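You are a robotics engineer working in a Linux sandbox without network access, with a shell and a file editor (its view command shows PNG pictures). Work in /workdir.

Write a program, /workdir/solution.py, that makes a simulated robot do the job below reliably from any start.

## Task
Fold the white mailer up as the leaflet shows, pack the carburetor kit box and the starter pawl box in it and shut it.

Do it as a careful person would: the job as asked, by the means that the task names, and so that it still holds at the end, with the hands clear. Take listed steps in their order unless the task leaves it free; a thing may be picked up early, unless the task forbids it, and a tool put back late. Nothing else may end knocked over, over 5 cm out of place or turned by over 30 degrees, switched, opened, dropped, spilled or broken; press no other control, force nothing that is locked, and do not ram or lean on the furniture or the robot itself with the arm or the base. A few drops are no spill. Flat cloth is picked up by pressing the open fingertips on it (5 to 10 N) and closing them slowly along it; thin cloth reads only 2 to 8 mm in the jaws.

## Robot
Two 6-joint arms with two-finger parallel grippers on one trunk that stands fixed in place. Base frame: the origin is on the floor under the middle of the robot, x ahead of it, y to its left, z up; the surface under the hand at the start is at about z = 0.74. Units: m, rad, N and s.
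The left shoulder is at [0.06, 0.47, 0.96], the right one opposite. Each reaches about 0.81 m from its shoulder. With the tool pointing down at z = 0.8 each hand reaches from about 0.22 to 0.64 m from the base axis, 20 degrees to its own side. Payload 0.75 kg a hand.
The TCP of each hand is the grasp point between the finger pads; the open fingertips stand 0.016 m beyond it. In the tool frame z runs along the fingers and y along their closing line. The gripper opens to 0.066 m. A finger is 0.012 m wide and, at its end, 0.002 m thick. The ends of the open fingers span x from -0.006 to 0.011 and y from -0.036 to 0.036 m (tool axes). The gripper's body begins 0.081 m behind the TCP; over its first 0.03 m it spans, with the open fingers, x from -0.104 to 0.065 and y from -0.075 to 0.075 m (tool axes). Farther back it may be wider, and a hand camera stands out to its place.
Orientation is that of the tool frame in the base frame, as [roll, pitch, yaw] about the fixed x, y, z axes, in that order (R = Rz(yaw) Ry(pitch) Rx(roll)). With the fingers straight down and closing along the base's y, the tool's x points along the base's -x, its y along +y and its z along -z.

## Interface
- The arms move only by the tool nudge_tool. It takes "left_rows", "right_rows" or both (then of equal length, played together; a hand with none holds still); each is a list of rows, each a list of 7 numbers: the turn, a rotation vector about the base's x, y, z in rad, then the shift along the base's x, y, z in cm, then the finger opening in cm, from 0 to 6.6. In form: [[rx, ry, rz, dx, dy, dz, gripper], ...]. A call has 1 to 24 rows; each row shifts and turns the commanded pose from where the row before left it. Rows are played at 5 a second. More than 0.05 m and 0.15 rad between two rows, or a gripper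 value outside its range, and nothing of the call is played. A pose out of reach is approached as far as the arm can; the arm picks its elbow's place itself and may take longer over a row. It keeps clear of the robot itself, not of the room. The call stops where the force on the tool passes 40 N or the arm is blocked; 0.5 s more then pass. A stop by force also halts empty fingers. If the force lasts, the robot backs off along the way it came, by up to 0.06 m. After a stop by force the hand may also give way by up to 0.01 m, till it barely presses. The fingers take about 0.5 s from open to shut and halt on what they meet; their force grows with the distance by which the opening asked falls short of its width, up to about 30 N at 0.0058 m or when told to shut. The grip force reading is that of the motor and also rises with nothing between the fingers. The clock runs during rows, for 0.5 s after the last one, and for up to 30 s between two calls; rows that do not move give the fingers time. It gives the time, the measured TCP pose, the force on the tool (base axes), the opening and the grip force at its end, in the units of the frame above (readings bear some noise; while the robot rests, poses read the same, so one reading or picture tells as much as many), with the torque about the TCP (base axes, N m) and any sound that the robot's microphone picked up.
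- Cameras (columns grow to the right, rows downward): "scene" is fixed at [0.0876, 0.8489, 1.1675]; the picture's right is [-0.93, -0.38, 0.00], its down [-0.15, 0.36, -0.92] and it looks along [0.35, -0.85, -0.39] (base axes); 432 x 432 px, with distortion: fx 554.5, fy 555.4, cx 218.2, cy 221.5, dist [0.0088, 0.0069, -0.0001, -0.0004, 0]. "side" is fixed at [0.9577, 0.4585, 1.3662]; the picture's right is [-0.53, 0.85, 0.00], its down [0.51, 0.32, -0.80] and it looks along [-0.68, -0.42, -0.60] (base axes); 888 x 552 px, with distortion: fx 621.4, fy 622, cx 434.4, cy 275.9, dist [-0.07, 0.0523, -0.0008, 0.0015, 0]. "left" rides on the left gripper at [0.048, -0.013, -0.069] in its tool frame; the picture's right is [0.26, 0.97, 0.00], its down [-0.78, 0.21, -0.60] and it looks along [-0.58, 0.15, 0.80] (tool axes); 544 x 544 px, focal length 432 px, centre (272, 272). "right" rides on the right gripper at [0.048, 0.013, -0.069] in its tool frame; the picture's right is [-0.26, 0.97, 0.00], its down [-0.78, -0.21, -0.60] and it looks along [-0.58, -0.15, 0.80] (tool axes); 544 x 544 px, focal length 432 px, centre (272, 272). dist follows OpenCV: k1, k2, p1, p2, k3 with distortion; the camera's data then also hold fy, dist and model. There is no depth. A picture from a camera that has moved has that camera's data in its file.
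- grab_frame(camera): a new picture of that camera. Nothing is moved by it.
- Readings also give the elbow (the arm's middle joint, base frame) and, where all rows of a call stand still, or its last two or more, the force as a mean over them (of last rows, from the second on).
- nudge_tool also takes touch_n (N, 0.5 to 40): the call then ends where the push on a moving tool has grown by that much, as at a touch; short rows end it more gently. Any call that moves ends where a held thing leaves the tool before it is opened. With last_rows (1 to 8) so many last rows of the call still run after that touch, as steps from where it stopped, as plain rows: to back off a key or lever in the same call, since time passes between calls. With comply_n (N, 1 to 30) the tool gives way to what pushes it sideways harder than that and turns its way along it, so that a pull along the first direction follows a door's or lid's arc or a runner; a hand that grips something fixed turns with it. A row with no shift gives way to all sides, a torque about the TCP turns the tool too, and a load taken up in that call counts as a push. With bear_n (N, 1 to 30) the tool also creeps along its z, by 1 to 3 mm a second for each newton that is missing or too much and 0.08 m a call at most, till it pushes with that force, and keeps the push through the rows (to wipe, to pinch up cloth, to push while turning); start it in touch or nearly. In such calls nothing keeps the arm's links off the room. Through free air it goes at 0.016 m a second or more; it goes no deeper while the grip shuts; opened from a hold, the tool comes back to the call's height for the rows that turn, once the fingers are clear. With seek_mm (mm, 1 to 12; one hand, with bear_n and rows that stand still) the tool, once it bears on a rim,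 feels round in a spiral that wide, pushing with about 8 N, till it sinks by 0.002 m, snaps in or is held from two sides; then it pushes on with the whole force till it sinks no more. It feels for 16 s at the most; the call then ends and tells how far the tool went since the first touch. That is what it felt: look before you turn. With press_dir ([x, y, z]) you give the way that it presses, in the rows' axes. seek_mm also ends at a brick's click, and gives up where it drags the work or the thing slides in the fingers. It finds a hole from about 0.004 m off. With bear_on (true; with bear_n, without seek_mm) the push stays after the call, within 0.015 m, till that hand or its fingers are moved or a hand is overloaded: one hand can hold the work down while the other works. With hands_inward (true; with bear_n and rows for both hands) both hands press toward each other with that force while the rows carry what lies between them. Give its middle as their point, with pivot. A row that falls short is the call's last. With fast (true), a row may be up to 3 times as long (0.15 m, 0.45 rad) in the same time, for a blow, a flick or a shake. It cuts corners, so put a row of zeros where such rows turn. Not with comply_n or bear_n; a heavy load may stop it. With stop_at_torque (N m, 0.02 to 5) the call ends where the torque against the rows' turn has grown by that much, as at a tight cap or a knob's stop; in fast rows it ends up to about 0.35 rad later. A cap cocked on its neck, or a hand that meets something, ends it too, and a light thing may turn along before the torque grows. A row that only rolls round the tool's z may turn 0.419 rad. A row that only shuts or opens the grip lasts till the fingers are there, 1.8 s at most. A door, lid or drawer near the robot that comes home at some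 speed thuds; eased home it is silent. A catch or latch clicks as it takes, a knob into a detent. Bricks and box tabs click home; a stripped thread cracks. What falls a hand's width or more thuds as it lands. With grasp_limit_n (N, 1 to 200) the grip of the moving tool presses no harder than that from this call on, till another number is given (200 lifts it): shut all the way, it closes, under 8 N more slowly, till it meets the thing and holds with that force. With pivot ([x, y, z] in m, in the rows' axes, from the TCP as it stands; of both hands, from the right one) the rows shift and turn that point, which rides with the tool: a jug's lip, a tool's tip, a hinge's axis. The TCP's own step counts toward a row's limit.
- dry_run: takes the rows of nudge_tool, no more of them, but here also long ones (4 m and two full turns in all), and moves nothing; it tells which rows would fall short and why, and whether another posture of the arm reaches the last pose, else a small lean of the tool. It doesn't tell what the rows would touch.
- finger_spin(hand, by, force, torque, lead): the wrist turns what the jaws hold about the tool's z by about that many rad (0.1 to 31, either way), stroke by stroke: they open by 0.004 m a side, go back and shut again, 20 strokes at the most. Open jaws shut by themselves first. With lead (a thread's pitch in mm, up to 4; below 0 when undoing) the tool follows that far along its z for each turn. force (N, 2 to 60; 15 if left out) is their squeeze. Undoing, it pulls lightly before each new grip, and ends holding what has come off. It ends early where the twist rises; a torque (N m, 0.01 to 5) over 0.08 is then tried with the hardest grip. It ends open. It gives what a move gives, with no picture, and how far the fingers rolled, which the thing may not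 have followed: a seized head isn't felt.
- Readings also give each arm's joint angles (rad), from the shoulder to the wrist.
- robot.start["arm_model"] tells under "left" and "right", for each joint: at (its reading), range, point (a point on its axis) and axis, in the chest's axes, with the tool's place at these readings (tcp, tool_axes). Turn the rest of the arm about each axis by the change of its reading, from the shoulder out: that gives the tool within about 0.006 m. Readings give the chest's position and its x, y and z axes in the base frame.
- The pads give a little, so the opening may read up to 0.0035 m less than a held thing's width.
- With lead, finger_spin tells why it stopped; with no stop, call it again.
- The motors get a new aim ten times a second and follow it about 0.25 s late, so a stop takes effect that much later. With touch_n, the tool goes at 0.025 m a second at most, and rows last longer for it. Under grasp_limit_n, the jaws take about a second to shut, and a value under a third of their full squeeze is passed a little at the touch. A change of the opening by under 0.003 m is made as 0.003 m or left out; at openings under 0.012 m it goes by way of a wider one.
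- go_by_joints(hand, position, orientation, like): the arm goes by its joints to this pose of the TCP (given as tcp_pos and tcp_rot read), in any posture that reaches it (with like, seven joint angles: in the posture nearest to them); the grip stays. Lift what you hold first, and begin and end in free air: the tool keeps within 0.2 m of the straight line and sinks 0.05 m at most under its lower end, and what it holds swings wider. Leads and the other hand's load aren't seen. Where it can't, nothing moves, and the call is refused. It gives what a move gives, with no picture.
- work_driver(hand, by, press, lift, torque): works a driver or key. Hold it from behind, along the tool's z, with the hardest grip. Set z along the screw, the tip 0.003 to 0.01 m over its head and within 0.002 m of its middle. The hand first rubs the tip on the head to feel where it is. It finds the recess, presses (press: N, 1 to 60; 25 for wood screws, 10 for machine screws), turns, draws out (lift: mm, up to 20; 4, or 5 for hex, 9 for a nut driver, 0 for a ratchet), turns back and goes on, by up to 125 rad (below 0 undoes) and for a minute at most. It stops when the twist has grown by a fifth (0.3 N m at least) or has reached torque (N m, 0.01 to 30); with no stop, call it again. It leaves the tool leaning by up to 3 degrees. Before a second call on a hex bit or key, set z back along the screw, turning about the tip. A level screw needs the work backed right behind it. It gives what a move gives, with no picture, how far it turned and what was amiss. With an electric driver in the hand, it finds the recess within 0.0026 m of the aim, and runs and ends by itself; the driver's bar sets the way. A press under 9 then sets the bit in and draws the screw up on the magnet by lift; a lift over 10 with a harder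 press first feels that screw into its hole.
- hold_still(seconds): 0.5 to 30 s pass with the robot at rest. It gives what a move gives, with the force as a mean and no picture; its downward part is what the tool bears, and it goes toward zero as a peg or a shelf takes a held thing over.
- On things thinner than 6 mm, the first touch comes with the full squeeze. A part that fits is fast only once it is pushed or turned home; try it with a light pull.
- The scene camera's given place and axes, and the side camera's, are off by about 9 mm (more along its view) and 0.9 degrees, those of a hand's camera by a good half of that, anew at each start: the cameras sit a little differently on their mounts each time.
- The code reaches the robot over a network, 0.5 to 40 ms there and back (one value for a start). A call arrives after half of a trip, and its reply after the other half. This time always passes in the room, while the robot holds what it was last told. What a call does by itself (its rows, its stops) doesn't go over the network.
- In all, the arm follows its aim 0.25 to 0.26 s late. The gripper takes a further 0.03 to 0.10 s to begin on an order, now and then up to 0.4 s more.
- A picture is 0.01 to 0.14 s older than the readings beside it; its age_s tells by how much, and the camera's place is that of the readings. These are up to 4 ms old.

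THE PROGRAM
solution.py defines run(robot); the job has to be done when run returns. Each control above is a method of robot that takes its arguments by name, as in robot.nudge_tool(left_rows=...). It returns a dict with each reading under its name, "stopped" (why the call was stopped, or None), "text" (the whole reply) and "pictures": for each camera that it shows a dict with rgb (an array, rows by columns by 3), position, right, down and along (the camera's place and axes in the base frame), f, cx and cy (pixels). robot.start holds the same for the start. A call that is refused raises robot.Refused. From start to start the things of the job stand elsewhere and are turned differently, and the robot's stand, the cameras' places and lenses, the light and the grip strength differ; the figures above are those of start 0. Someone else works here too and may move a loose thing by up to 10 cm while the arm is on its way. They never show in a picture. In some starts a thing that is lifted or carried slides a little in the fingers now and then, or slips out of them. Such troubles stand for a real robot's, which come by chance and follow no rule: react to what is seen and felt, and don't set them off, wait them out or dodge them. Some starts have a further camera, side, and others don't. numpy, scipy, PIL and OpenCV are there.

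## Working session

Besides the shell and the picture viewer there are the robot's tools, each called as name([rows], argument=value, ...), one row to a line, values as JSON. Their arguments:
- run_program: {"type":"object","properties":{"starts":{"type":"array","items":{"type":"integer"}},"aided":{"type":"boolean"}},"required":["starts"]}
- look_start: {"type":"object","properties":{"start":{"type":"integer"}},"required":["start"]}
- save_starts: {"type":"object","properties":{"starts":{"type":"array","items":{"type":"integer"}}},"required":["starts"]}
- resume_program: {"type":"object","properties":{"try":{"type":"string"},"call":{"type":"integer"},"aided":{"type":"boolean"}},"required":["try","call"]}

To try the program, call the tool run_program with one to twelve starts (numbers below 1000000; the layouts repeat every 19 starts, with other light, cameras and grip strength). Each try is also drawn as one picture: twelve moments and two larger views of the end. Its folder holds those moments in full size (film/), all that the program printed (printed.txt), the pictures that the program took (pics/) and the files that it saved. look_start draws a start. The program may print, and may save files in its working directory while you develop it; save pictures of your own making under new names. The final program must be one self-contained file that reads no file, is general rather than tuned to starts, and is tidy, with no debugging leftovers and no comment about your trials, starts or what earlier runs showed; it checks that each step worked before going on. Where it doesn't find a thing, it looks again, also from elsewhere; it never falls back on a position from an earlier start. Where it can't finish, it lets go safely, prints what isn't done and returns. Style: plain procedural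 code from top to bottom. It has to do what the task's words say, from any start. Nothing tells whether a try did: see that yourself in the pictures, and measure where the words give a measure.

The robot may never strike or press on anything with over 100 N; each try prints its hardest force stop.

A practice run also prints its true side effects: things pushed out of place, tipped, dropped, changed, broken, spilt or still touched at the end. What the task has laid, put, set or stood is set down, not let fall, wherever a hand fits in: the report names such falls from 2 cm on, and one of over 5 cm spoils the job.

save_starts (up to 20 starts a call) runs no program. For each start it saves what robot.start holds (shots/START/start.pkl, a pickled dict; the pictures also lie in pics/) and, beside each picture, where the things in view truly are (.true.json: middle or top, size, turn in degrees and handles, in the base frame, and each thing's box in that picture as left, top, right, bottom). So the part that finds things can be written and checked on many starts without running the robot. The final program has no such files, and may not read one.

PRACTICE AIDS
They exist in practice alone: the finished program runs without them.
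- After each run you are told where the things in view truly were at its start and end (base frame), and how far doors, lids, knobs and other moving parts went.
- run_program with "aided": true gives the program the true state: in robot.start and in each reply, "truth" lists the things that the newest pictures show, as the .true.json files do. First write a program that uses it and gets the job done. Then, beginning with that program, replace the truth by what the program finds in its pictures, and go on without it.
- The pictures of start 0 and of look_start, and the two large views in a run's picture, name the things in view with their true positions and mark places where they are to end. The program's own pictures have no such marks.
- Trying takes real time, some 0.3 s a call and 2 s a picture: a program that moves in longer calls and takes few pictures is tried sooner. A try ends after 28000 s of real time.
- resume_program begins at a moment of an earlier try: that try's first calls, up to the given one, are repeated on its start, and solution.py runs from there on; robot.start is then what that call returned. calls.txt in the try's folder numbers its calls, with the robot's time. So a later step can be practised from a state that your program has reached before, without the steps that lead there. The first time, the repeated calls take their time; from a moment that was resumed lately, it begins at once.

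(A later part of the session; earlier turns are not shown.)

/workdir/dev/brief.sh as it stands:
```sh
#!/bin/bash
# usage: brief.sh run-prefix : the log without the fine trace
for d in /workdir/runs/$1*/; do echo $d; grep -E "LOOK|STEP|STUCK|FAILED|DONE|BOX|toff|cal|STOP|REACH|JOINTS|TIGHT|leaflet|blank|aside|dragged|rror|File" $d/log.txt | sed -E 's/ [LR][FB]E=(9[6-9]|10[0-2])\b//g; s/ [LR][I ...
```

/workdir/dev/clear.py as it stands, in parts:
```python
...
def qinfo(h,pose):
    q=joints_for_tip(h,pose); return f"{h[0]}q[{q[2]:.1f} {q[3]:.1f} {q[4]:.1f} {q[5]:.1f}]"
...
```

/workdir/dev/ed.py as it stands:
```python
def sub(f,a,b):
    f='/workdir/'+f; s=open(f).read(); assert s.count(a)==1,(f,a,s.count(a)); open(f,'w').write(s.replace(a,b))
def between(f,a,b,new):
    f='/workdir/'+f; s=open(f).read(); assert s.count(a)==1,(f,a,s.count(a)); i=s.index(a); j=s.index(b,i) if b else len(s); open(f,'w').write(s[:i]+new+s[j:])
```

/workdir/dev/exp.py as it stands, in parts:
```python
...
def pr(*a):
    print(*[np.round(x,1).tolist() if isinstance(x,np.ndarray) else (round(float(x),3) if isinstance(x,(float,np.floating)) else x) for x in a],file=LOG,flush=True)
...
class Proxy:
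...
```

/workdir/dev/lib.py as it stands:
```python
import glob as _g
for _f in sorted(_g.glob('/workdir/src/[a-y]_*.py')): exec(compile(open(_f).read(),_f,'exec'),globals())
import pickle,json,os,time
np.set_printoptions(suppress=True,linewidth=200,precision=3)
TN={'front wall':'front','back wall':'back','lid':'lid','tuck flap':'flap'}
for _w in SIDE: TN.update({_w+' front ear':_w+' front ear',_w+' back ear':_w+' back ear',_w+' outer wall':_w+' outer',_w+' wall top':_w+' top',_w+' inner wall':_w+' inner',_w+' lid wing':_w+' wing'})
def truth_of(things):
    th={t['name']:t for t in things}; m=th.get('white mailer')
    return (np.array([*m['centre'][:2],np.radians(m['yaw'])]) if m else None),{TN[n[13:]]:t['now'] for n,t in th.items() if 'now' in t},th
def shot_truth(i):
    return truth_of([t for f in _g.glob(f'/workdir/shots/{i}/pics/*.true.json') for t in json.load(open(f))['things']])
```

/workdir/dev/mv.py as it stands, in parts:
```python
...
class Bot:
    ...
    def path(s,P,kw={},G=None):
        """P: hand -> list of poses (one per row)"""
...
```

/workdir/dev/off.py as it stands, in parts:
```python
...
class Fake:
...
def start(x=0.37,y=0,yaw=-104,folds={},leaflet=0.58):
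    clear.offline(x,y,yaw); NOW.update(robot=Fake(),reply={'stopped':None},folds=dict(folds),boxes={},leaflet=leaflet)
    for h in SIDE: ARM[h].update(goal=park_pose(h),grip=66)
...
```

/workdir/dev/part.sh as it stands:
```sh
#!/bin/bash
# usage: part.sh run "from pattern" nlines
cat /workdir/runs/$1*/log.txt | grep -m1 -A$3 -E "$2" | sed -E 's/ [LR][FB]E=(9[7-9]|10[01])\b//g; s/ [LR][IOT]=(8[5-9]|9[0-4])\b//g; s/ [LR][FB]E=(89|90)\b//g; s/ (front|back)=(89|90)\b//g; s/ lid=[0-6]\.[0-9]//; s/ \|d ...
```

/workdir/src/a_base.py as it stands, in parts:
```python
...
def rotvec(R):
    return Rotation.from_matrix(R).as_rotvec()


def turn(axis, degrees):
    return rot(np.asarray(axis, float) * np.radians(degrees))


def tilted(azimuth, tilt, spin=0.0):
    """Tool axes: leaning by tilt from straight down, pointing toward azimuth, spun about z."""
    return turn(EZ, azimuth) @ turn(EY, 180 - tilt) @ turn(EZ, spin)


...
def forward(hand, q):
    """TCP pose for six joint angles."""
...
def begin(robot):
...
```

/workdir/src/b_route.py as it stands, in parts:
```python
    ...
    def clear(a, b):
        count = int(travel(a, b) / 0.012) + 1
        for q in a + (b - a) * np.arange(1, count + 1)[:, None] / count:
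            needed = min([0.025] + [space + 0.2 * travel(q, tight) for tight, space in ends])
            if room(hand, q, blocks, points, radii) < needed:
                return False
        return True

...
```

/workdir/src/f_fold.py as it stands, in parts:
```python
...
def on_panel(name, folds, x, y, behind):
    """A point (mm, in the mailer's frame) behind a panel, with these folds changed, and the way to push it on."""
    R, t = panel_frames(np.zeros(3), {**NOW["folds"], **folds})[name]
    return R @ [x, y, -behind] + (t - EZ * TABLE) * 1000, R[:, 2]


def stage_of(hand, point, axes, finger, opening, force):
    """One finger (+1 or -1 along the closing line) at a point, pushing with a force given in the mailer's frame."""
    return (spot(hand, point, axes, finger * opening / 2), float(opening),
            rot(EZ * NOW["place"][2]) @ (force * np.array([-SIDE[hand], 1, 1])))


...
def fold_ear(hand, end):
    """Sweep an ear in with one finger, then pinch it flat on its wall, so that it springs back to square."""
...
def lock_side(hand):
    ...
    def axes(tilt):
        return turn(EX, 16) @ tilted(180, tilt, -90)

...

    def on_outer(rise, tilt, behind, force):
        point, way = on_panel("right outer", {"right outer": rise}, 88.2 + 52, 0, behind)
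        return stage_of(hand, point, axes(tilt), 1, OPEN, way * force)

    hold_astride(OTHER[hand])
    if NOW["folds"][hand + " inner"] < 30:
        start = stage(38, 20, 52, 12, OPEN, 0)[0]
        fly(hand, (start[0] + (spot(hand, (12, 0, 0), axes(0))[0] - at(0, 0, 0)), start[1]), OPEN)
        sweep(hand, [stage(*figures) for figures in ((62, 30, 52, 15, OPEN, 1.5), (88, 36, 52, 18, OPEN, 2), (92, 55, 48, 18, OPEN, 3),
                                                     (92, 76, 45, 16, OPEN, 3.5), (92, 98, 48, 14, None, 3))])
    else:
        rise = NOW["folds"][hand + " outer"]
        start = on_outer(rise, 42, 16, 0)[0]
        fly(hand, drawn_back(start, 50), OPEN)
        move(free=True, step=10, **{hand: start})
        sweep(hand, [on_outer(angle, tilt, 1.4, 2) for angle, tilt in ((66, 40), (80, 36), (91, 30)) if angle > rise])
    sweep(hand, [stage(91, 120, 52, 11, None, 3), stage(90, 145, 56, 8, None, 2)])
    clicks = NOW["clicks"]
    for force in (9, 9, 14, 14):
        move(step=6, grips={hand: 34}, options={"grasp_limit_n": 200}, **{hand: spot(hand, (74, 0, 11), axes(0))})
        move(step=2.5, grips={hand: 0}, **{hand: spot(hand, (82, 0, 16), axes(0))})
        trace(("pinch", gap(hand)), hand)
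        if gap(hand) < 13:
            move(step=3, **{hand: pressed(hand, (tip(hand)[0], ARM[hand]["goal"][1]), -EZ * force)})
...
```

```bash
cd /workdir/dev; cat > d9.py <<'E'
from off import *
F={n:0. for n in PANELS}; F.update({'back':86,'front':86,'lid':2,'right outer':52,'right top':41,'right inner':68})
start(0.36,0,-90,F,0.6)
for lean in (-5,5,16,28,36,44):
    out=[]
    for rise,tilt,b in ((52,36,14),(66,32,1.4),(80,26,1.4),(91,20,1.4)):
        point,way=on_panel("right outer",{"right outer":rise},88.2+56,0,b)
        p=stage_of('right',point,turn(EX,lean)@tilted(180,tilt,-90),1,66,way*0)[0]
        out.append(clear.qinfo('right',p))
    print(lean,*out)
E
python d9.py
```

```text
-5 rq[1.9 1.0 0.6 3.0] rq[1.8 0.8 0.7 -3.0] rq[1.7 0.6 0.7 -2.8] rq[1.6 0.4 0.8 -2.6]
5 rq[2.0 1.2 0.4 2.8] rq[1.9 0.9 0.4 -3.1] rq[1.8 0.5 0.5 -2.7] rq[1.7 0.3 0.6 -2.5]
16 rq[2.2 1.7 0.3 2.2] rq[2.1 1.1 0.2 2.9] rq[1.9 0.3 0.3 -2.6] rq[1.8 -0.0 0.4 -2.2]
28 rq[2.3 2.8 0.3 1.1] rq[2.2 -3.1 0.1 0.8] rq[2.0 -1.2 0.1 -1.1] rq[1.9 -0.8 0.3 -1.4]
36 rq[2.3 -3.1 0.5 0.7] rq[2.2 -2.7 0.3 0.3] rq[2.1 -2.0 0.3 -0.3] rq[2.0 -1.4 0.3 -0.9]
44 rq[2.3 -2.9 0.6 0.5] rq[2.2 -2.6 0.5 0.2] rq[2.1 -2.2 0.5 -0.2] rq[2.0 -1.7 0.5 -0.5]
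```

```bash
cd /workdir/dev; cat > /tmp/e.py <<'E'
from ed import *
sub('src/f_fold.py','''    def on_outer(rise, tilt, behind, force):
        point, way = on_panel("right outer", {"right outer": rise}, 88.2 + 52, 0, behind)
        return stage_of(hand, point, axes(tilt), 1, OPEN, way * force)
''','''    def on_outer(rise, spare, force):
        point, way = on_panel("right outer", {"right outer": rise}, 88.2 + np.interp(rise, [52, 91], [64, 52]), 0, 1.4)
        return stage_of(hand, point + EX * spare, axes(19), 1, OPEN, way * force)
''')
sub('src/f_fold.py','start = on_outer(rise, 42, 16, 0)[0]','start = on_outer(rise, 14, 0)[0]')
sub('src/f_fold.py','[on_outer(angle, tilt, 1.4, 2) for angle, tilt in ((66, 40), (80, 36), (91, 30)) if angle > rise]','[on_outer(angle, 0, 2) for angle in (60, 70, 80, 91) if angle > rise]')
E
PYTHONPATH=. python /tmp/e.py; python d8.py 2>&1 | cut -c1-230 | head -8
```

```text
 rq[2.0 0.0 0.3 -2.3] lq[1.6 -0.4 0.8 -1.8] r.f-/right inner=-3
 rq[1.9 -0.0 0.4 -2.2] lq[1.6 -0.4 0.8 -1.8] r.f+/right inner=-4 r.f+/right top=-4 r.f+/right outer=1 r.f-/right inner=2
 rq[1.9 -0.0 0.4 -2.2] lq[1.6 -0.4 0.8 -1.8] r.f+/right inner=-4 r.f+/right top=4
 rq[1.9 -0.1 0.4 -2.2] lq[1.6 -0.4 0.8 -1.8] r.f+/right inner=-5
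 rq[1.8 -0.1 0.4 -2.2] lq[1.6 -0.4 0.8 -1.8] r.f+/right inner=-6 r.f+/right front ear=7 r.f+/right back ear=7
 rq[1.7 -0.2 0.5 -2.0] lq[1.6 -0.4 0.8 -1.8] r.f+/right inner=-9 r.f+/right top=6
 rq[1.7 -0.3 0.6 -1.9] lq[1.6 -0.4 0.8 -1.8] r.f+/right inner=-11 r.f+/right top=3 r.f+/right outer=5
   TIGHT right ['mv:6'] 8
```

run_program(starts=[0,5,9,12,14,3], aided=true)

```text
start 0: the program ran to its end; ended at 1314 s after 735 calls; force stops 0; side effects: none; picture: runs/056_start0/film.png
truly, at the start (base frame, m): white mailer middle [0.302, 0.092, 0.741], turned -75.0 degrees; carburetor kit box middle [0.374, 0.375, 0.749], turned 40.0 degrees; white mailer inside top [0.306, 0.093, 0.743], turned -75.0 degrees; starter pawl box middle [0.335, -0.19, 0.75], turned -77.0 degrees; white mailer right outer wall middle [0.335, -0.026, 0.741], turned to -0.0 degrees (shut 90.0, open 0.0); white mailer right wall top middle [0.345, -0.063, 0.741], turned to -0.0 degrees (shut 90.0, open 0.0); white mailer right back ear middle [0.412, 0.011, 0.741], turned to 0.0 degrees (shut 90.0, open 0.0); white mailer right inner wall middle [0.354, -0.099, 0.741], turned to -0.0 degrees (shut 90.0, open 0.0); white mailer right front ear middle [0.249, -0.034, 0.741], turned to -0.0 degrees (shut 90.0, open 0.0); white mailer left lid wing middle [0.439, 0.236, 0.741], turned to 0.0 degrees (shut 90.0, open 0.0); white mailer back wall middle [0.386, 0.115, 0.741], turned to -0.0 degrees (shut 90.0, open 0.0); white mailer right lid wing middle [0.493, 0.038, 0.741], turned to 0.0 degrees (shut 90.0, open 0.0); white mailer front wall middle [0.22, 0.07, 0.741], turned to 0.0 degrees (shut 90.0, open 0.0); white mailer left back ear middle [0.356,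 0.218, 0.741], turned to 0.0 degrees (shut 90.0, open 0.0); white mailer lid middle [0.467, 0.137, 0.741], turned to -0.0 degrees (shut 90.0, open 0.0); white mailer left inner wall middle [0.251, 0.283, 0.741], turned to -0.0 degrees (shut 90.0, open 0.0)
truly, at the end (base frame, m): white mailer middle [0.363, -0.008, 0.741], turned -92.0 degrees; white mailer right wall top middle [0.36, -0.093, 0.81], turned to 94.3 degrees (shut 90.0, open 0.0); white mailer left wall top middle [0.366, 0.077, 0.81], turned to 93.2 degrees (shut 90.0, open 0.0); white mailer right front ear middle [0.331, -0.092, 0.775], turned to 89.5 degrees (shut 90.0, open 0.0); white mailer right lid wing middle [0.363, -0.081, 0.783], turned to 98.6 degrees (shut 90.0, open 0.0); white mailer right outer wall middle [0.36, -0.096, 0.776], turned to 89.6 degrees (shut 90.0, open 0.0); white mailer left front ear middle [0.337, 0.078, 0.775], turned to 89.5 degrees (shut 90.0, open 0.0); white mailer right inner wall middle [0.36, -0.089, 0.776], turned to 85.1 degrees (shut 90.0, open 0.0); white mailer left outer wall middle [0.366, 0.081, 0.776], turned to 89.6 degrees (shut 90.0, open 0.0); white mailer left lid wing middle [0.368, 0.065, 0.783], turned to 98.8 degrees (shut 90.0, open 0.0); white mailer left inner wall middle [0.366, 0.074, 0.777], turned to 86.2 degrees (shut 90.0, open 0.0); white mailer lid middle [0.363, -0.008, 0.808], turned to 91.3 degrees (shut 90.0, open 0.0); white mailer front wall middle [0.311, -0.006, 0.776], turned to 89.3 degrees (shut 90.0, open 0.0); white mailer tuck flap middle [0.314, -0.006, 0.775], turned to 88.3 degrees (shut 90.0, open 0.0); white mailer back wall middle [0.414, -0.009, 0.776], turned to 91.1 degrees (shut 90.0, open 0.0)
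truly, parts that move: white mailer right outer wall turns from 90 (shut) to 0 (open) degrees: -0 at the start, -7.7 to 90.6 on the way, 89.6 at the end; white mailer right wall top turns from 90 (shut) to 0 (open) degrees: -0 at the start, -0 to 97.4 on the way, 94.3 at the end; white mailer right back ear turns from 90 (shut) to 0 (open) degrees: 0 at the start, -58.5 to 172 on the way, 89.5 at the end; white mailer right inner wall turns from 90 (shut) to 0 (open) degrees: -0 at the start, -0 to 110.4 on the way, 85.1 at the end; white mailer right front ear turns from 90 (shut) to 0 (open) degrees: -0 at the start, -62.6 to 172 on the way, 89.5 at the end; white mailer left lid wing turns from 90 (shut) to 0 (open) degrees: 0 at the start, 0 to 172 on the way, 98.8 at the end; white mailer back wall turns from 90 (shut) to 0 (open) degrees: -0 at the start, -0 to 156.8 on the way, 91.1 at the end; white mailer right lid wing turns from 90 (shut) to 0 (open) degrees: 0 at the start, -22.3 to 172 on the way, 98.6 at the end

start 5: the program ran to its end; ended at 918 s after 526 calls; force stops 2, the hardest at 48 N; side effects: none; picture: runs/056_start5/film.png
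truly, at the start (base frame, m): white mailer middle [0.426, 0.198, 0.741], turned 147.0 degrees; carburetor kit box middle [0.282, 0.423, 0.749], turned -74.0 degrees; white mailer inside top [0.424, 0.195, 0.743], turned 147.0 degrees; starter pawl box middle [0.509, -0.082, 0.75], turned 118.0 degrees; white mailer tuck flap middle [0.288, -0.012, 0.741], turned to -0.0 degrees (shut 90.0, open 0.0); white mailer lid middle [0.332, 0.056, 0.741], turned to -0.0 degrees (shut 90.0, open 0.0); white mailer right lid wing middle [0.247, 0.112, 0.741], turned to 0.0 degrees (shut 90.0, open 0.0); white mailer left lid wing middle [0.418, 0.0, 0.741], turned to 0.0 degrees (shut 90.0, open 0.0); white mailer back wall middle [0.379, 0.126, 0.741], turned to -0.0 degrees (shut 90.0, open 0.0); white mailer right back ear middle [0.289, 0.187, 0.741], turned to 0.0 degrees (shut 90.0, open 0.0); white mailer left back ear middle [0.47, 0.069, 0.741], turned to 0.0 degrees (shut 90.0, open 0.0); white mailer right front ear middle [0.382, 0.328, 0.741], turned to -0.0 degrees (shut 90.0, open 0.0); white mailer right outer wall middle [0.323, 0.266, 0.741], turned to -0.0 degrees (shut 90.0, open 0.0); white mailer right wall top middle [0.291, 0.287, 0.741], turned to -0.0 degrees (shut 90.0, open 0.0); white mailer right inner wall middle [0.26, 0.307, 0.741], turned to -0.0 degrees (shut 90.0, open 0.0); white mailer front wall middle [0.473, 0.27, 0.741], turned to 0.0 degrees (shut 90.0, open 0.0)
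truly, at the end (base frame, m): white mailer middle [0.359, -0.003, 0.741], turned -92.0 degrees; carburetor kit box middle [0.282, 0.423, 0.749], turned -74.0 degrees; white mailer inside top [0.363, -0.003, 0.743], turned -92.0 degrees; starter pawl box middle [0.508, -0.2, 0.75], turned -90.0 degrees; white mailer right lid wing middle [0.407, -0.106, 0.86], turned to 2.3 degrees (shut 90.0, open 0.0); white mailer left lid wing middle [0.414, 0.098, 0.86], turned to 0.1 degrees (shut 90.0, open 0.0); white mailer left front ear middle [0.302, 0.105, 0.775], turned to -22.2 degrees (shut 90.0, open 0.0); white mailer right front ear middle [0.296, -0.107, 0.775], turned to -22.3 degrees (shut 90.0, open 0.0); white mailer tuck flap middle [0.41, -0.004, 0.941], turned to 0.1 degrees (shut 90.0, open 0.0); white mailer right inner wall middle [0.353, -0.2, 0.743], turned to 1.1 degrees (shut 90.0, open 0.0); white mailer lid middle [0.411, -0.004, 0.86], turned to 0.7 degrees (shut 90.0, open 0.0); white mailer right wall top middle [0.354, -0.163, 0.742], turned to 1.0 degrees (shut 90.0, open 0.0); white mailer right back ear middle [0.386, -0.085, 0.775], turned to 99.0 degrees (shut 90.0, open 0.0); white mailer front wall middle [0.308, -0.001, 0.776], turned to 89.9 degrees (shut 90.0, open 0.0); white mailer left wall top middle [0.364, 0.158, 0.742], turned to 1.1 degrees (shut 90.0, open 0.0); white mailer right outer wall middle [0.355, -0.126, 0.742], turned to 0.0 degrees (shut 90.0, open 0.0)
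truly, parts that move: white mailer tuck flap turns from 90 (shut) to 0 (open) degrees: -0 at the start, -0 to 0.1 on the way, 0.1 at the end; white mailer lid turns from 90 (shut) to 0 (open) degrees: -0 at the start, -0.6 to 2.8 on the way, 0.7 at the end; white mailer right lid wing turns from 90 (shut) to 0 (open) degrees: 0 at the start, -8.2 to 15.1 on the way, 2.3 at the end; white mailer left lid wing turns from 90 (shut) to 0 (open) degrees: 0 at the start, 0 to 0.1 on the way, 0.1 at the end; white mailer back wall turns from 90 (shut) to 0 (open) degrees: -0 at the start, -0.1 to 158.8 on the way, 89.6 at the end; white mailer right back ear turns from 90 (shut) to 0 (open) degrees: 0 at the start, -65.5 to 172 on the way, 99 at the end; white mailer left back ear turns from 90 (shut) to 0 (open) degrees: 0 at the start, -65.5 to 0.1 on the way, -31.2 at the end; white mailer right front ear turns from 90 (shut) to 0 (open) degrees: -0 at the start, -49.7 to 0.1 on the way, -22.3 at the end
While trying to fold the right front ear: the right hand was stopped on its way.
While trying to fold the right front ear: the right hand was stopped on its way.
While trying to fold the right front ear: the right hand was stopped on its way.

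start 9: the program ran to its end; ended at 1245 s after 704 calls; force stops 0; side effects: none; picture: runs/056_start9/film.png
truly, at the start (base frame, m): white mailer middle [0.355, -0.043, 0.741], turned -107.0 degrees; carburetor kit box middle [0.31, 0.188, 0.749], turned 53.0 degrees; white mailer inside top [0.359, -0.044, 0.743], turned -107.0 degrees; starter pawl box middle [0.446, -0.242, 0.75], turned -144.0 degrees; white mailer left inner wall middle [0.412, 0.146, 0.741], turned to -0.0 degrees (shut 90.0, open 0.0); white mailer left wall top middle [0.401, 0.111, 0.741], turned to -0.0 degrees (shut 90.0, open 0.0); white mailer left outer wall middle [0.391, 0.075, 0.741], turned to -0.0 degrees (shut 90.0, open 0.0); white mailer left front ear middle [0.305, 0.084, 0.741], turned to -0.0 degrees (shut 90.0, open 0.0); white mailer left back ear middle [0.467, 0.036, 0.741], turned to 0.0 degrees (shut 90.0, open 0.0); white mailer left lid wing middle [0.547, 0.006, 0.741], turned to 0.0 degrees (shut 90.0, open 0.0); white mailer front wall middle [0.273, -0.018, 0.741], turned to 0.0 degrees (shut 90.0, open 0.0); white mailer back wall middle [0.438, -0.068, 0.741], turned to -0.0 degrees (shut 90.0, open 0.0); white mailer right inner wall middle [0.298, -0.233, 0.741], turned to -0.0 degrees (shut 90.0, open 0.0); white mailer right wall top middle [0.309, -0.197, 0.741], turned to -0.0 degrees (shut 90.0, open 0.0); white mailer right outer wall middle [0.32, -0.161, 0.741], turned to -0.0 degrees (shut 90.0, open 0.0); white mailer right back ear middle [0.405, -0.17, 0.741], turned to 0.0 degrees (shut 90.0, open 0.0)
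truly, at the end (base frame, m): white mailer right wall top middle [0.36, -0.091, 0.81], turned to 91.6 degrees (shut 90.0, open 0.0); white mailer left wall top middle [0.366, 0.079, 0.81], turned to 92.4 degrees (shut 90.0, open 0.0); white mailer right front ear middle [0.331, -0.09, 0.775], turned to 89.5 degrees (shut 90.0, open 0.0); white mailer left front ear middle [0.337, 0.08, 0.775], turned to 89.5 degrees (shut 90.0, open 0.0); white mailer right lid wing middle [0.362, -0.079, 0.783], turned to 98.9 degrees (shut 90.0, open 0.0); white mailer right outer wall middle [0.36, -0.095, 0.776], turned to 89.6 degrees (shut 90.0, open 0.0); white mailer right inner wall middle [0.36, -0.088, 0.777], turned to 87.8 degrees (shut 90.0, open 0.0); white mailer left outer wall middle [0.366, 0.082, 0.776], turned to 89.6 degrees (shut 90.0, open 0.0); white mailer left lid wing middle [0.368, 0.067, 0.783], turned to 98.9 degrees (shut 90.0, open 0.0); white mailer left inner wall middle [0.366, 0.075, 0.777], turned to 87.0 degrees (shut 90.0, open 0.0); white mailer lid middle [0.363, -0.006, 0.808], turned to 91.3 degrees (shut 90.0, open 0.0); white mailer front wall middle [0.311, -0.004, 0.776], turned to 89.3 degrees (shut 90.0, open 0.0); white mailer tuck flap middle [0.314, -0.004, 0.775], turned to 88.3 degrees (shut 90.0, open 0.0); white mailer back wall middle [0.414, -0.008, 0.776], turned to 91.1 degrees (shut 90.0, open 0.0)
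truly, parts that move: white mailer left inner wall turns from 90 (shut) to 0 (open) degrees: -0 at the start, -0 to 110.8 on the way, 87 at the end; white mailer left wall top turns from 90 (shut) to 0 (open) degrees: -0 at the start, -0 to 99.1 on the way, 92.4 at the end; white mailer left outer wall turns from 90 (shut) to 0 (open) degrees: -0 at the start, -8 to 90.6 on the way, 89.6 at the end; white mailer left front ear turns from 90 (shut) to 0 (open) degrees: -0 at the start, -56.7 to 172 on the way, 89.5 at the end; white mailer left back ear turns from 90 (shut) to 0 (open) degrees: 0 at the start, -68 to 172 on the way, 89.5 at the end; white mailer left lid wing turns from 90 (shut) to 0 (open) degrees: 0 at the start, 0 to 172 on the way, 98.9 at the end; white mailer front wall turns from 90 (shut) to 0 (open) degrees: 0 at the start, 0 to 156.4 on the way, 89.3 at the end; white mailer back wall turns from 90 (shut) to 0 (open) degrees: -0 at the start, -0 to 159.7 on the way, 91.1 at the end

start 12: the program ran to its end; ended at 1467 s after 840 calls; force stops 1, the hardest at 46 N; side effects: none; picture: runs/056_start12/film.png
truly, at the start (base frame, m): white mailer middle [0.237, -0.076, 0.741], turned -80.0 degrees; carburetor kit box middle [0.304, 0.222, 0.749], turned 136.0 degrees; white mailer inside top [0.241, -0.076, 0.743], turned -80.0 degrees; starter pawl box middle [0.353, -0.355, 0.75], turned 171.0 degrees; white mailer left lid wing middle [0.387, 0.053, 0.741], turned to 0.0 degrees (shut 90.0, open 0.0); white mailer left back ear middle [0.302, 0.044, 0.741], turned to 0.0 degrees (shut 90.0, open 0.0); white mailer lid middle [0.405, -0.047, 0.741], turned to -0.0 degrees (shut 90.0, open 0.0); white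 mailer back wall middle [0.322, -0.062, 0.741], turned to -0.0 degrees (shut 90.0, open 0.0); white mailer left outer wall middle [0.216, 0.045, 0.741], turned to -0.0 degrees (shut 90.0, open 0.0); white mailer left wall top middle [0.21, 0.082, 0.741], turned to -0.0 degrees (shut 90.0, open 0.0); white mailer left inner wall middle [0.204, 0.119, 0.741], turned to -0.0 degrees (shut 90.0, open 0.0); white mailer right inner wall middle [0.27, -0.271, 0.741], turned to -0.0 degrees (shut 90.0, open 0.0); white mailer right back ear middle [0.338, -0.168, 0.741], turned to 0.0 degrees (shut 90.0, open 0.0); white mailer tuck flap middle [0.485, -0.034, 0.741], turned to -0.0 degrees (shut 90.0, open 0.0); white mailer right wall top middle [0.264, -0.235, 0.741], turned to -0.0 degrees (shut 90.0, open 0.0); white mailer right lid wing middle [0.422, -0.148, 0.741], turned to 0.0 degrees (shut 90.0, open 0.0)
truly, at the end (base frame, m): white mailer left wall top middle [0.35, 0.083, 0.81], turned to 92.5 degrees (shut 90.0, open 0.0); white mailer right wall top middle [0.358, -0.087, 0.811], turned to 86.0 degrees (shut 90.0, open 0.0); white mailer left front ear middle [0.321, 0.082, 0.775], turned to 89.5 degrees (shut 90.0, open 0.0); white mailer right front ear middle [0.328, -0.088, 0.775], turned to 89.5 degrees (shut 90.0, open 0.0); white mailer left outer wall middle [0.35, 0.086, 0.776], turned to 89.6 degrees (shut 90.0, open 0.0); white mailer left lid wing middle [0.353, 0.071, 0.783], turned to 98.7 degrees (shut 90.0, open 0.0); white mailer left inner wall middle [0.351, 0.079, 0.777], turned to 86.9 degrees (shut 90.0, open 0.0); white mailer right lid wing middle [0.359, -0.075, 0.783], turned to 98.6 degrees (shut 90.0, open 0.0); white mailer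 right outer wall middle [0.358, -0.09, 0.776], turned to 89.6 degrees (shut 90.0, open 0.0); white mailer right inner wall middle [0.357, -0.083, 0.777], turned to 93.4 degrees (shut 90.0, open 0.0); white mailer lid middle [0.354, -0.002, 0.808], turned to 91.4 degrees (shut 90.0, open 0.0); white mailer front wall middle [0.302, -0.004, 0.776], turned to 89.3 degrees (shut 90.0, open 0.0); white mailer tuck flap middle [0.305, -0.004, 0.775], turned to 88.3 degrees (shut 90.0, open 0.0); white mailer back wall middle [0.405, 0.0, 0.776], turned to 91.1 degrees (shut 90.0, open 0.0)
truly, parts that move: white mailer left lid wing turns from 90 (shut) to 0 (open) degrees: 0 at the start, 0 to 172 on the way, 98.7 at the end; white mailer left back ear turns from 90 (shut) to 0 (open) degrees: 0 at the start, -67.8 to 172 on the way, 89.5 at the end; white mailer lid turns from 90 (shut) to 0 (open) degrees: -0 at the start, -3.4 to 91.5 on the way, 91.4 at the end; white mailer back wall turns from 90 (shut) to 0 (open) degrees: -0 at the start, -0 to 159.6 on the way, 91.1 at the end; white mailer left outer wall turns from 90 (shut) to 0 (open) degrees: -0 at the start, -6.6 to 90.6 on the way, 89.6 at the end; white mailer left wall top turns from 90 (shut) to 0 (open) degrees: -0 at the start, -0 to 98.9 on the way, 92.5 at the end; white mailer left inner wall turns from 90 (shut) to 0 (open) degrees: -0 at the start, -0 to 110.5 on the way, 86.9 at the end; white mailer right inner wall turns from 90 (shut) to 0 (open) degrees: -0 at the start, -0 to 111.6 on the way, 93.4 at the end
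While trying to fold the lid: the right hand was stopped on its way.

start 14: the program ran to its end; ended at 1371 s after 794 calls; force stops 0; side effects: none; picture: runs/056_start14/film.png
truly, at the start (base frame, m): white mailer middle [0.413, 0.094, 0.741], turned 152.0 degrees; carburetor kit box middle [0.347, 0.374, 0.749], turned -75.0 degrees; white mailer inside top [0.411, 0.09, 0.743], turned 152.0 degrees; starter pawl box middle [0.367, -0.269, 0.75], turned 48.0 degrees; white mailer right front ear middle [0.357, 0.219, 0.741], turned to -0.0 degrees (shut 90.0, open 0.0); white mailer front wall middle [0.453, 0.17, 0.741], turned to 0.0 degrees (shut 90.0, open 0.0); white mailer right outer wall middle [0.304, 0.151, 0.741], turned to -0.0 degrees (shut 90.0, open 0.0); white mailer tuck flap middle [0.296, -0.128, 0.741], turned to -0.0 degrees (shut 90.0, open 0.0); white mailer right wall top middle [0.271, 0.169, 0.741], turned to -0.0 degrees (shut 90.0, open 0.0); white mailer lid middle [0.333, -0.057, 0.741], turned to -0.0 degrees (shut 90.0, open 0.0); white mailer right lid wing middle [0.243, -0.008, 0.741], turned to 0.0 degrees (shut 90.0, open 0.0); white mailer right inner wall middle [0.238, 0.186, 0.741], turned to -0.0 degrees (shut 90.0, open 0.0); white mailer back wall middle [0.373, 0.018, 0.741], turned to -0.0 degrees (shut 90.0, open 0.0); white mailer left lid wing middle [0.424, -0.104, 0.741], turned to 0.0 degrees (shut 90.0, open 0.0); white mailer left front ear middle [0.548, 0.119, 0.741], turned to -0.0 degrees (shut 90.0, open 0.0); white mailer right back ear middle [0.278, 0.069, 0.741], turned to 0.0 degrees (shut 90.0, open 0.0)
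truly, at the end (base frame, m): white mailer left wall top middle [0.38, 0.093, 0.811], turned to 87.0 degrees (shut 90.0, open 0.0); white mailer right wall top middle [0.377, -0.077, 0.811], turned to 85.5 degrees (shut 90.0, open 0.0); white mailer left front ear middle [0.351, 0.093, 0.775], turned to 89.5 degrees (shut 90.0, open 0.0); white mailer right front ear middle [0.348, -0.077, 0.775], turned to 89.5 degrees (shut 90.0, open 0.0); white mailer left lid wing middle [0.382, 0.081, 0.783], turned to 98.7 degrees (shut 90.0, open 0.0); white mailer left outer wall middle [0.381, 0.096, 0.776], turned to 89.6 degrees (shut 90.0, open 0.0); white mailer left inner wall middle [0.38, 0.089, 0.777], turned to 92.4 degrees (shut 90.0, open 0.0); white mailer right outer wall middle [0.377, -0.081, 0.776], turned to 89.6 degrees (shut 90.0, open 0.0); white mailer right lid wing middle [0.379, -0.065, 0.783], turned to 98.7 degrees (shut 90.0, open 0.0); white mailer right inner wall middle [0.377, -0.074, 0.777], turned to 93.9 degrees (shut 90.0, open 0.0); white mailer lid middle [0.379, 0.008, 0.808], turned to 91.3 degrees (shut 90.0, open 0.0); white mailer front wall middle [0.327, 0.009, 0.776], turned to 89.3 degrees (shut 90.0, open 0.0); white mailer tuck flap middle [0.33, 0.009, 0.775], turned to 88.3 degrees (shut 90.0, open 0.0); white mailer back wall middle [0.43, 0.007, 0.776], turned to 91.1 degrees (shut 90.0, open 0.0)
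truly, parts that move: white mailer right front ear turns from 90 (shut) to 0 (open) degrees: -0 at the start, -42.9 to 172 on the way, 89.5 at the end; white mailer front wall turns from 90 (shut) to 0 (open) degrees: 0 at the start, 0 to 152.6 on the way, 89.3 at the end; white mailer right outer wall turns from 90 (shut) to 0 (open) degrees: -0 at the start, -8.1 to 90.6 on the way, 89.6 at the end; white mailer tuck flap turns from 90 (shut) to 0 (open) degrees: -0 at the start, -0 to 149.9 on the way, 88.3 at the end; white mailer right wall top turns from 90 (shut) to 0 (open) degrees: -0 at the start, -0 to 98.8 on the way, 85.5 at the end; white mailer lid turns from 90 (shut) to 0 (open) degrees: -0 at the start, -2.9 to 91.5 on the way, 91.3 at the end; white mailer right lid wing turns from 90 (shut) to 0 (open) degrees: 0 at the start, -23.5 to 172 on the way, 98.7 at the end; white mailer right inner wall turns from 90 (shut) to 0 (open) degrees: -0 at the start, -0 to 111.8 on the way, 93.9 at the end

start 3: the program ran to its end; ended at 1329 s after 756 calls; force stops 0; side effects: none; picture: runs/056_start3/film.png
truly, at the start (base frame, m): white mailer middle [0.332, 0.044, 0.741], turned -57.0 degrees; carburetor kit box middle [0.3, 0.362, 0.749], turned -120.0 degrees; white mailer inside top [0.335, 0.046, 0.743], turned -57.0 degrees; starter pawl box middle [0.444, -0.213, 0.75], turned -9.0 degrees; white mailer left lid wing middle [0.418, 0.222, 0.741], turned to 0.0 degrees (shut 90.0, open 0.0); white mailer left back ear middle [0.344, 0.18, 0.741], turned to 0.0 degrees (shut 90.0, open 0.0); white mailer left wall top middle [0.244, 0.178, 0.741], turned to -0.0 degrees (shut 90.0, open 0.0); white mailer left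 inner wall middle [0.224, 0.209, 0.741], turned to -0.0 degrees (shut 90.0, open 0.0); white mailer left outer wall middle [0.265, 0.146, 0.741], turned to -0.0 degrees (shut 90.0, open 0.0); white mailer right front ear middle [0.32, -0.093, 0.741], turned to -0.0 degrees (shut 90.0, open 0.0); white mailer lid middle [0.475, 0.137, 0.741], turned to -0.0 degrees (shut 90.0, open 0.0); white mailer front wall middle [0.26, -0.003, 0.741], turned to 0.0 degrees (shut 90.0, open 0.0); white mailer back wall middle [0.404, 0.091, 0.741], turned to -0.0 degrees (shut 90.0, open 0.0); white mailer tuck flap middle [0.542, 0.181, 0.741], turned to -0.0 degrees (shut 90.0, open 0.0); white mailer right outer wall middle [0.399, -0.059, 0.741], turned to -0.0 degrees (shut 90.0, open 0.0); white mailer right wall top middle [0.42, -0.091, 0.741], turned to -0.0 degrees (shut 90.0, open 0.0)
truly, at the end (base frame, m): white mailer middle [0.458, 0.011, 0.741], turned -74.0 degrees; carburetor kit box middle [0.45, 0.04, 0.752], turned 17.0 degrees; starter pawl box middle [0.468, -0.022, 0.753], turned -164.0 degrees; white mailer left lid wing middle [0.436, 0.081, 0.825], turned to 98.7 degrees (shut 90.0, open 0.0); white mailer left wall top middle [0.434, 0.093, 0.811], turned to 88.6 degrees (shut 90.0, open 0.0); white mailer tuck flap middle [0.415, -0.001, 0.857], turned to 85.0 degrees (shut 90.0, open 0.0); white mailer left outer wall middle [0.433, 0.096, 0.776], turned to 89.6 degrees (shut 90.0, open 0.0); white mailer right lid wing middle [0.477, -0.059, 0.825], turned to 98.5 degrees (shut 90.0, open 0.0); white mailer left inner wall middle [0.435, 0.09, 0.777], turned to 90.8 degrees (shut 90.0, open 0.0); white mailer right wall top middle [0.482, -0.07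, 0.811], turned to 85.1 degrees (shut 90.0, open 0.0); white mailer lid middle [0.472, 0.016, 0.844], turned to 47.4 degrees (shut 90.0, open 0.0); white mailer right front ear middle [0.455, -0.078, 0.774], turned to 89.5 degrees (shut 90.0, open 0.0); white mailer front wall middle [0.409, -0.003, 0.776], turned to 90.6 degrees (shut 90.0, open 0.0); white mailer right inner wall middle [0.481, -0.067, 0.777], turned to 94.3 degrees (shut 90.0, open 0.0); white mailer right outer wall middle [0.483, -0.073, 0.776], turned to 89.6 degrees (shut 90.0, open 0.0); white mailer right back ear middle [0.51, -0.062, 0.775], turned to 89.5 degrees (shut 90.0, open 0.0)
truly, parts that move: white mailer left lid wing turns from 90 (shut) to 0 (open) degrees: 0 at the start, 0 to 172 on the way, 98.7 at the end; white mailer left back ear turns from 90 (shut) to 0 (open) degrees: 0 at the start, -67.6 to 172 on the way, 89.5 at the end; white mailer left wall top turns from 90 (shut) to 0 (open) degrees: -0 at the start, -0 to 99.2 on the way, 88.6 at the end; white mailer left inner wall turns from 90 (shut) to 0 (open) degrees: -0 at the start, -0 to 112.1 on the way, 90.8 at the end; white mailer left outer wall turns from 90 (shut) to 0 (open) degrees: -0 at the start, -10.1 to 90.6 on the way, 89.6 at the end; white mailer right front ear turns from 90 (shut) to 0 (open) degrees: -0 at the start, -59.6 to 172 on the way, 89.5 at the end; white mailer lid turns from 90 (shut) to 0 (open) degrees: -0 at the start, -4.3 to 86.7 on the way, 47.4 at the end; white mailer front wall turns from 90 (shut) to 0 (open) degrees: 0 at the start, 0 to 157.3 on the way, 90.6 at the end
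```

```bash
cd /workdir; bash dev/brief.sh 056_start5 | tail -22 | cut -c1-200; bash dev/part.sh 056_start12 "fold the lid" 40 | cut -c1-170;  bash dev/part.sh 056_start3 "fold the lid" 16 | cut -c1-170; bash dev/part.sh 056_start0 "fold the lid" 16 | cut -c1-170
```

```text
  ('STEP', 'fold the front')
LOOK 390 [365.1, -1.1, 255.6] moved [-0.0, -2.0, 1.0] LFE=20 RBE=-29 front=52 
  ('STEP', 'fold the front')
LOOK 424 [367.1, -2.1, 255.6] moved [2.0, -1.0, 0.0] RFE=-22 LFE=-22 RBE=-29 front=91 
  ('STEP', 'set the mailer straight')
LOOK 437 [360.1, 1.0, 269.6] moved [0.1, 1.0, -0.4] LFE=-22 RFE=-22 
  ('STEP', 'fold the right back ear')
LOOK 466 [357.1, 1.0, 267.6] moved [-3.0, 0.0, -2.0] RFE=-22 LFE=-22 
  ('STEP', 'fold the right front ear')
REACH right hand out of reach, approached as f
  ('STUCK', 'the right hand was stopped on its way') LFE=-22 LBE=-31 RFE=-22
LOOK 486 [357.1, 1.0, 267.6] moved [0.0, 0.0, 0.0] RFE=-22 LFE=-22 
  ('STEP', 'fold the right front ear')
REACH right hand out of reach, approached as f
  ('STUCK', 'the right hand was stopped on its way') LFE=-22 LBE=-31 RFE=-22
LOOK 506 [358.1, -0.0, 267.6] moved [1.0, -1.0, 0.0] LFE=-22 RFE=-22 
  ('STEP', 'fold the right front ear')
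REACH right hand out of reach, approached as f
  ('STUCK', 'the right hand was stopped on its way') LFE=-22 LBE=-31 RFE=-22
LOOK 526 [359.1, -0.0, 267.6] moved [1.0, -0.0, 0.0] LFE=-22 RFE=-22 
FAILED could not fold the right front ear
calls 526 pics 96 cpu 22 real 902
  ('STEP', 'fold the lid') flap=79
   JOINTS right ['shut_lid:185'] [0.2, 0.1, 1.3, -0.5] [1.7, 1.1, 1.9, -0.1]
REACH right hand out of reach, approached as f
  ('STUCK', 'the right hand was stopped on its way') flap=79
GBJ left None
GBJ right None
   JOINTS right ['true_look:77'] [0.4, -0.0, 1.2, -0.3] [1.9, 0.8, 1.8, -0.0]
LOOK 815 [357.5, 11.0, -85.5] moved [0.0, 0.0, 0.0] flap=79 
  ('STEP', 'fold the lid') flap=79
   JOINTS right ['shut_lid:185'] [0.2, 0.1, 1.3, -0.5] [1.7, 1.1, 1.9, -0.1]
   JOINTS right ['shut_lid:186'] [0.4, 1.1, 1.7, -0.6] [0.5, 1.1, 1.8, -0.5]
  33 r:(10,49,161.0) e(-3,1,8) F[-7,13,1] flap=96
  27 r:(10,44,159.7) e(-3,3,19) F[-3,7,7] flap=115
  26 r:(9,16,151.2) e(-6,-2,20) F[-2,3,8] flap=115 lid=23
  26 r:(9,1,137.0) e(-9,-5,13) F[-6,4,5] flap=115 lid=32 back=91 |d 0 3 1 0 t0
  26 r:(12,-9,123.2) e(-4,-1,7) F[1,-1,5] flap=115 lid=44 back=91 |d 4 8 1 0 t0
STOPPED stopped in row 1 (right hand): the held thing left the tool; the commanded pose is now the measured 
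GBJ left None
GBJ right None
  26 r:(16,-17,106.7) e(-1,0,3) F[-2,1,5] flap=113 lid=58 back=91 |d 7 11 1 0 t0
  26 r:(16,-24,89.4) e(0,-0,2) F[0,1,5] flap=110 lid=70 back=91 |d 8 10 1 0 t0
  45 r:(13,-34,91.2) e(3,5,4) F[0,1,-2] flap=107 lid=64 back=91 |d 5 3 1 -1 t0
  66 r:(13,-51,81.0) e(1,6,2) F[5,-3,2] flap=103 lid=74 |d 7 -1 1 -2 t0
  66 r:(12,-55,74.7) e(-1,4,3) F[6,-4,4] flap=93 lid=86 |d 7 -1 1 -2 t0
  66 r:(15,-56,68.0) e(-5,8,12) F[-3,3,14] flap=88 lid=92 |d 9 -4 1 -2 t0
  out r:(11,-54,157.3) e(1,1,-0) F[0,-1,-4] lid=91 flap=88 |d 11 -5 1 -2 t0
LOOK 840 [353.6, -0.1, -87.5] moved [-3.9, -11.0, -2.0] lid=91 flap=88 back=91 
DONE
calls 840 pics 145 cpu 31 real 1535
  ('STEP', 'fold the lid') flap=80
   JOINTS right ['shut_lid:185'] [0.5, 0.1, 1.2, -0.7] [1.8, 1.1, 1.7, -0.2]
  33 r:(11,50,161.2) e(-1,2,8) F[-7,11,0] flap=97
  27 r:(11,44,159.8) e(-1,4,18) F[-4,7,5] flap=115
  26 r:(9,16,151.3) e(-6,-2,20) F[-2,2,8] flap=115 lid=21
  26 r:(10,1,137.6) e(-8,-5,13) F[-5,2,4] flap=115 lid=32 back=91 |d 1 3 1 0 t0
STOPPED stopped in row 4 (right hand): the held thing left the tool; the commanded pose is now the measured 
GBJ left None
GBJ right None
  26 r:(13,-8,118.5) e(-3,0,2) F[-4,1,0] flap=105 lid=52 back=91 |d 5 17 1 0 t0
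  26 r:(15,-9,115.3) e(-2,8,11) F[2,1,13] flap=104 lid=53 back=91 |d 6 19 1 0 t0
  26 r:(12,-10,113.4) e(-3,14,25) F[4,-2,22] flap=106 lid=53 front=91 back=91 |d 6 19 1 1 t0
  45 r:(12,-32,91.3) e(2,8,4) F[1,1,-2] flap=86 lid=66 front=91 back=91 |d 5 9 1 0 t0
  66 r:(13,-50,79.1) e(1,6,0) F[5,-1,3] flap=85 front=91 lid=77 |d 6 4 1 -1 t0
  66 r:(13,-53,77.0) e(-1,6,6) F[7,-4,9] flap=64 front=91 lid=85 |d 7 3 1 -1 t0
  66 r:(12,-53,74.8) e(-8,11,19) F[-3,2,20] flap=50 front=91 lid=86 |d 6 3 1 -1 t0
  out r:(12,-51,154.9) e(2,4,-3) F[-1,-1,-4] flap=68 lid=52 front=91 |d 9 1 1 -1 t0
  ('STEP', 'fold the lid') flap=80
  33 r:(12,51,160.8) e(-1,2,8) F[-5,11,1] flap=100
  27 r:(12,48,160.9) e(-1,7,19) F[-1,7,8] flap=115
  26 r:(7,21,153.0) e(-8,3,21) F[-2,4,7] flap=115 lid=16 back=91 |d -2 3 1 -1 t0
  26 r:(6,2,139.6) e(-12,-3,15) F[-5,1,6] flap=115 lid=31 back=91 |d -2 4 1 -1 t0
  26 r:(9,-8,121.7) e(-8,0,5) F[-1,-1,6] flap=115 lid=46 back=91 |d 1 10 2 -1 t0
  26 r:(9,-15,107.5) e(-7,2,3) F[-2,0,5] flap=114 lid=57 back=91 |d 1 12 1 -1 t0
  26 r:(10,-21,89.5) e(-6,3,2) F[-1,0,3] flap=112 lid=70 back=91 |d 2 13 1 -1 t0
  45 r:(6,-34,92.0) e(-4,5,5) F[2,-1,-2] flap=107 lid=64 back=91 |d 0 3 1 -4 t0
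  66 r:(7,-50,81.4) e(-4,6,3) F[5,-4,2] flap=103 lid=74 back=91 |d 2 -2 1 -4 t0
  66 r:(7,-55,74.5) e(-6,4,3) F[5,-3,4] flap=93 lid=87 back=91 |d 2 -2 1 -4 t0
  66 r:(9,-56,68.8) e(-11,8,12) F[-3,2,14] flap=88 lid=92 back=91 |d 4 -3 1 -4 t0
  out r:(8,-53,158.0) e(-2,2,0) F[0,0,-4] lid=91 flap=88 back=91 |d 5 -4 1 -4 t0
LOOK 735 [357.9, -7.3, -91.4] moved [-3.9, -5.0, -4.0] lid=91 flap=88 back=91 
DONE
calls 735 pics 130 cpu 27 real 1415
```

```bash
cd /workdir; sed -n 478,484p runs/056_start5/calls.txt | cut -c1-330; cat > /tmp/a.py <<'E'
import sys; sys.path.insert(0,'/workdir/dev')
from off import *
n,now,arm=pickle.load(open('/workdir/runs/056_start5/ck_466.pkl','rb'))
NOW.update(now); ARM.update(arm); NOW['robot']=Fake()
for h in SIDE: print(h,ARM[h]['cal']*1000,ARM[h]['sag']*1000)
_r=lib.route
def r(h,a,b,o):
    w=_r(h,a,b,o); print(h); print(np.array(w)); return w
lib.route=r
fold_ear('right',-1)
E
python /tmp/a.py
```

```text
478 839.3 s nudge_tool
479 841.9 s nudge_tool
480 844.2 s nudge_tool
481 849.0 s nudge_tool
482 852.3 s nudge_tool
483 852.3 s grab_frame
484 852.4 s grab_frame
left [ 32.826   4.336  -8.821 -51.431 -40.041 -22.043  -3.135   4.337  -1.696  -1.198  -0.739  -0.64    3.986   2.08    1.129] [ -7.247 -17.612  42.913  19.781 -15.198 -15.77 ]
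right [-23.809  -7.219 -10.518 108.149  21.957 -18.576   3.257  -4.353  -2.196  -1.531   0.576   0.842  -7.328   2.567  -1.078] [-12.057   4.308 -20.921   1.492  13.483  -9.486]
left
[[ 0.998 -0.063  1.9    0.064  1.21  -0.068]
 [ 1.057  0.597  1.326 -0.236  1.029 -1.8  ]
 [ 1.056  0.744  1.344 -0.229  0.983 -1.921]]
right
[[ 1.06  -0.081  1.923 -0.096  1.156 -0.066]
 [ 0.77   0.364  2.412  1.782  0.585 -2.607]]
```

```bash
cd /workdir; cat > solution.py <<'E'
import sys
sys.path.insert(0,'/workdir/dev')
from exp import *
def run(robot):
    begin(Proxy(robot))
    a=np.array([1.06,-0.081,1.923,-0.096,1.156,-0.066])
    for q2,q3,q4,q5 in ((2.43,1.782,.585,-2.607),(2.3,1.782,.585,-2.607),(2.43,1.782,.585,-2.0),(2.43,1.782,.3,-2.607),(2.55,1.2,.585,-2.0),(2.7,0,.6,0)):
        b=np.array([0.77,0.364,q2,q3,q4,q5]); rows=[]; c=ARM['right']['command']
        for t in np.linspace(0,1,24):
            p,R=forward('right',a+(b-a)*t); rows.append([*map(float,rotvec(R@c[1].T)),*map(float,(p-c[0])*100),6.6]); c=(p,R)
        r=robot.dry_run(right_rows=rows); pr(b,r['text'][:600])
E
```

```text
(no output)
```

run_program(starts=[5], aided=true)

```text
start 5: the program ran to its end; ended at 3 s after 8 calls; force stops 0; side effects: none; picture: runs/057_start5/film.png
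truly, at the start (base frame, m): white mailer middle [0.426, 0.198, 0.741], turned 147.0 degrees; carburetor kit box middle [0.282, 0.423, 0.749], turned -74.0 degrees; white mailer inside top [0.424, 0.195, 0.743], turned 147.0 degrees; starter pawl box middle [0.509, -0.082, 0.75], turned 118.0 degrees; white mailer tuck flap middle [0.288, -0.012, 0.741], turned to -0.0 degrees (shut 90.0, open 0.0); white mailer lid middle [0.332, 0.056, 0.741], turned to -0.0 degrees (shut 90.0, open 0.0); white mailer right lid wing middle [0.247, 0.112, 0.741], turned to 0.0 degrees (shut 90.0, open 0.0); white mailer left lid wing middle [0.418, 0.0, 0.741], turned to 0.0 degrees (shut 90.0, open 0.0); white mailer back wall middle [0.379, 0.126, 0.741], turned to -0.0 degrees (shut 90.0, open 0.0); white mailer right back ear middle [0.289, 0.187, 0.741], turned to 0.0 degrees (shut 90.0, open 0.0); white mailer left back ear middle [0.47, 0.069, 0.741], turned to 0.0 degrees (shut 90.0, open 0.0); white mailer right front ear middle [0.382, 0.328, 0.741], turned to -0.0 degrees (shut 90.0, open 0.0); white mailer right outer wall middle [0.323, 0.266, 0.741], turned to -0.0 degrees (shut 90.0, open 0.0); white mailer right wall top middle [0.291, 0.287, 0.741], turned to -0.0 degrees (shut 90.0, open 0.0); white mailer right inner wall middle [0.26, 0.307, 0.741], turned to -0.0 degrees (shut 90.0, open 0.0); white mailer front wall middle [0.473, 0.27, 0.741], turned to 0.0 degrees (shut 90.0, open 0.0)
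truly, at the end (base frame, m): white mailer middle [0.426, 0.198, 0.741], turned 147.0 degrees; carburetor kit box middle [0.282, 0.423, 0.749], turned -74.0 degrees; white mailer inside top [0.424, 0.195, 0.743], turned 147.0 degrees; starter pawl box middle [0.509, -0.082, 0.75], turned 118.0 degrees; white mailer right front ear middle [0.382, 0.328, 0.741], turned to -0.0 degrees (shut 90.0, open 0.0); white mailer right wall top middle [0.291, 0.287, 0.741], turned to -0.0 degrees (shut 90.0, open 0.0); white mailer right inner wall middle [0.26, 0.307, 0.741], turned to -0.0 degrees (shut 90.0, open 0.0); white mailer right outer wall middle [0.323, 0.266, 0.741], turned to -0.0 degrees (shut 90.0, open 0.0); white mailer front wall middle [0.473, 0.27, 0.741], turned to 0.0 degrees (shut 90.0, open 0.0); white mailer right back ear middle [0.289, 0.187, 0.741], turned to 0.0 degrees (shut 90.0, open 0.0); yellow towel middle [0.424, -0.565, 0.763], its own corners [[0.411, -0.553, 0.743], [0.386, -0.666, 0.772], [0.35, -0.626, 0.756], [0.528, -0.512, 0.745]], 23% lying open; white mailer back wall middle [0.379, 0.126, 0.741], turned to -0.0 degrees (shut 90.0, open 0.0); white mailer right lid wing middle [0.247, 0.112, 0.741], turned to 0.0 degrees (shut 90.0, open 0.0); white mailer left front ear middle [0.562, 0.21, 0.741], turned to -0.0 degrees (shut 90.0, open 0.0); white mailer lid middle [0.332, 0.056, 0.741], turned to -0.0 degrees (shut 90.0, open 0.0); white mailer left outer wall middle [0.529, 0.131, 0.741], turned to -0.0 degrees (shut 90.0, open 0.0)
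truly, parts that move: white mailer tuck flap turns from 90 (shut) to 0 (open) degrees: -0 at the start, -0 to -0 on the way, -0 at the end; white mailer lid turns from 90 (shut) to 0 (open) degrees: -0 at the start, -0 to -0 on the way, -0 at the end; white mailer right lid wing turns from 90 (shut) to 0 (open) degrees: 0 at the start, 0 to 0 on the way, 0 at the end; white mailer left lid wing turns from 90 (shut) to 0 (open) degrees: 0 at the start, 0 to 0 on the way, 0 at the end; white mailer back wall turns from 90 (shut) to 0 (open) degrees: -0 at the start, -0 to -0 on the way, -0 at the end; white mailer right back ear turns from 90 (shut) to 0 (open) degrees: 0 at the start, 0 to 0 on the way, 0 at the end; white mailer left back ear turns from 90 (shut) to 0 (open) degrees: 0 at the start, 0 to 0 on the way, 0 at the end; white mailer right front ear turns from 90 (shut) to 0 (open) degrees: -0 at the start, -0 to -0 on the way, -0 at the end
```

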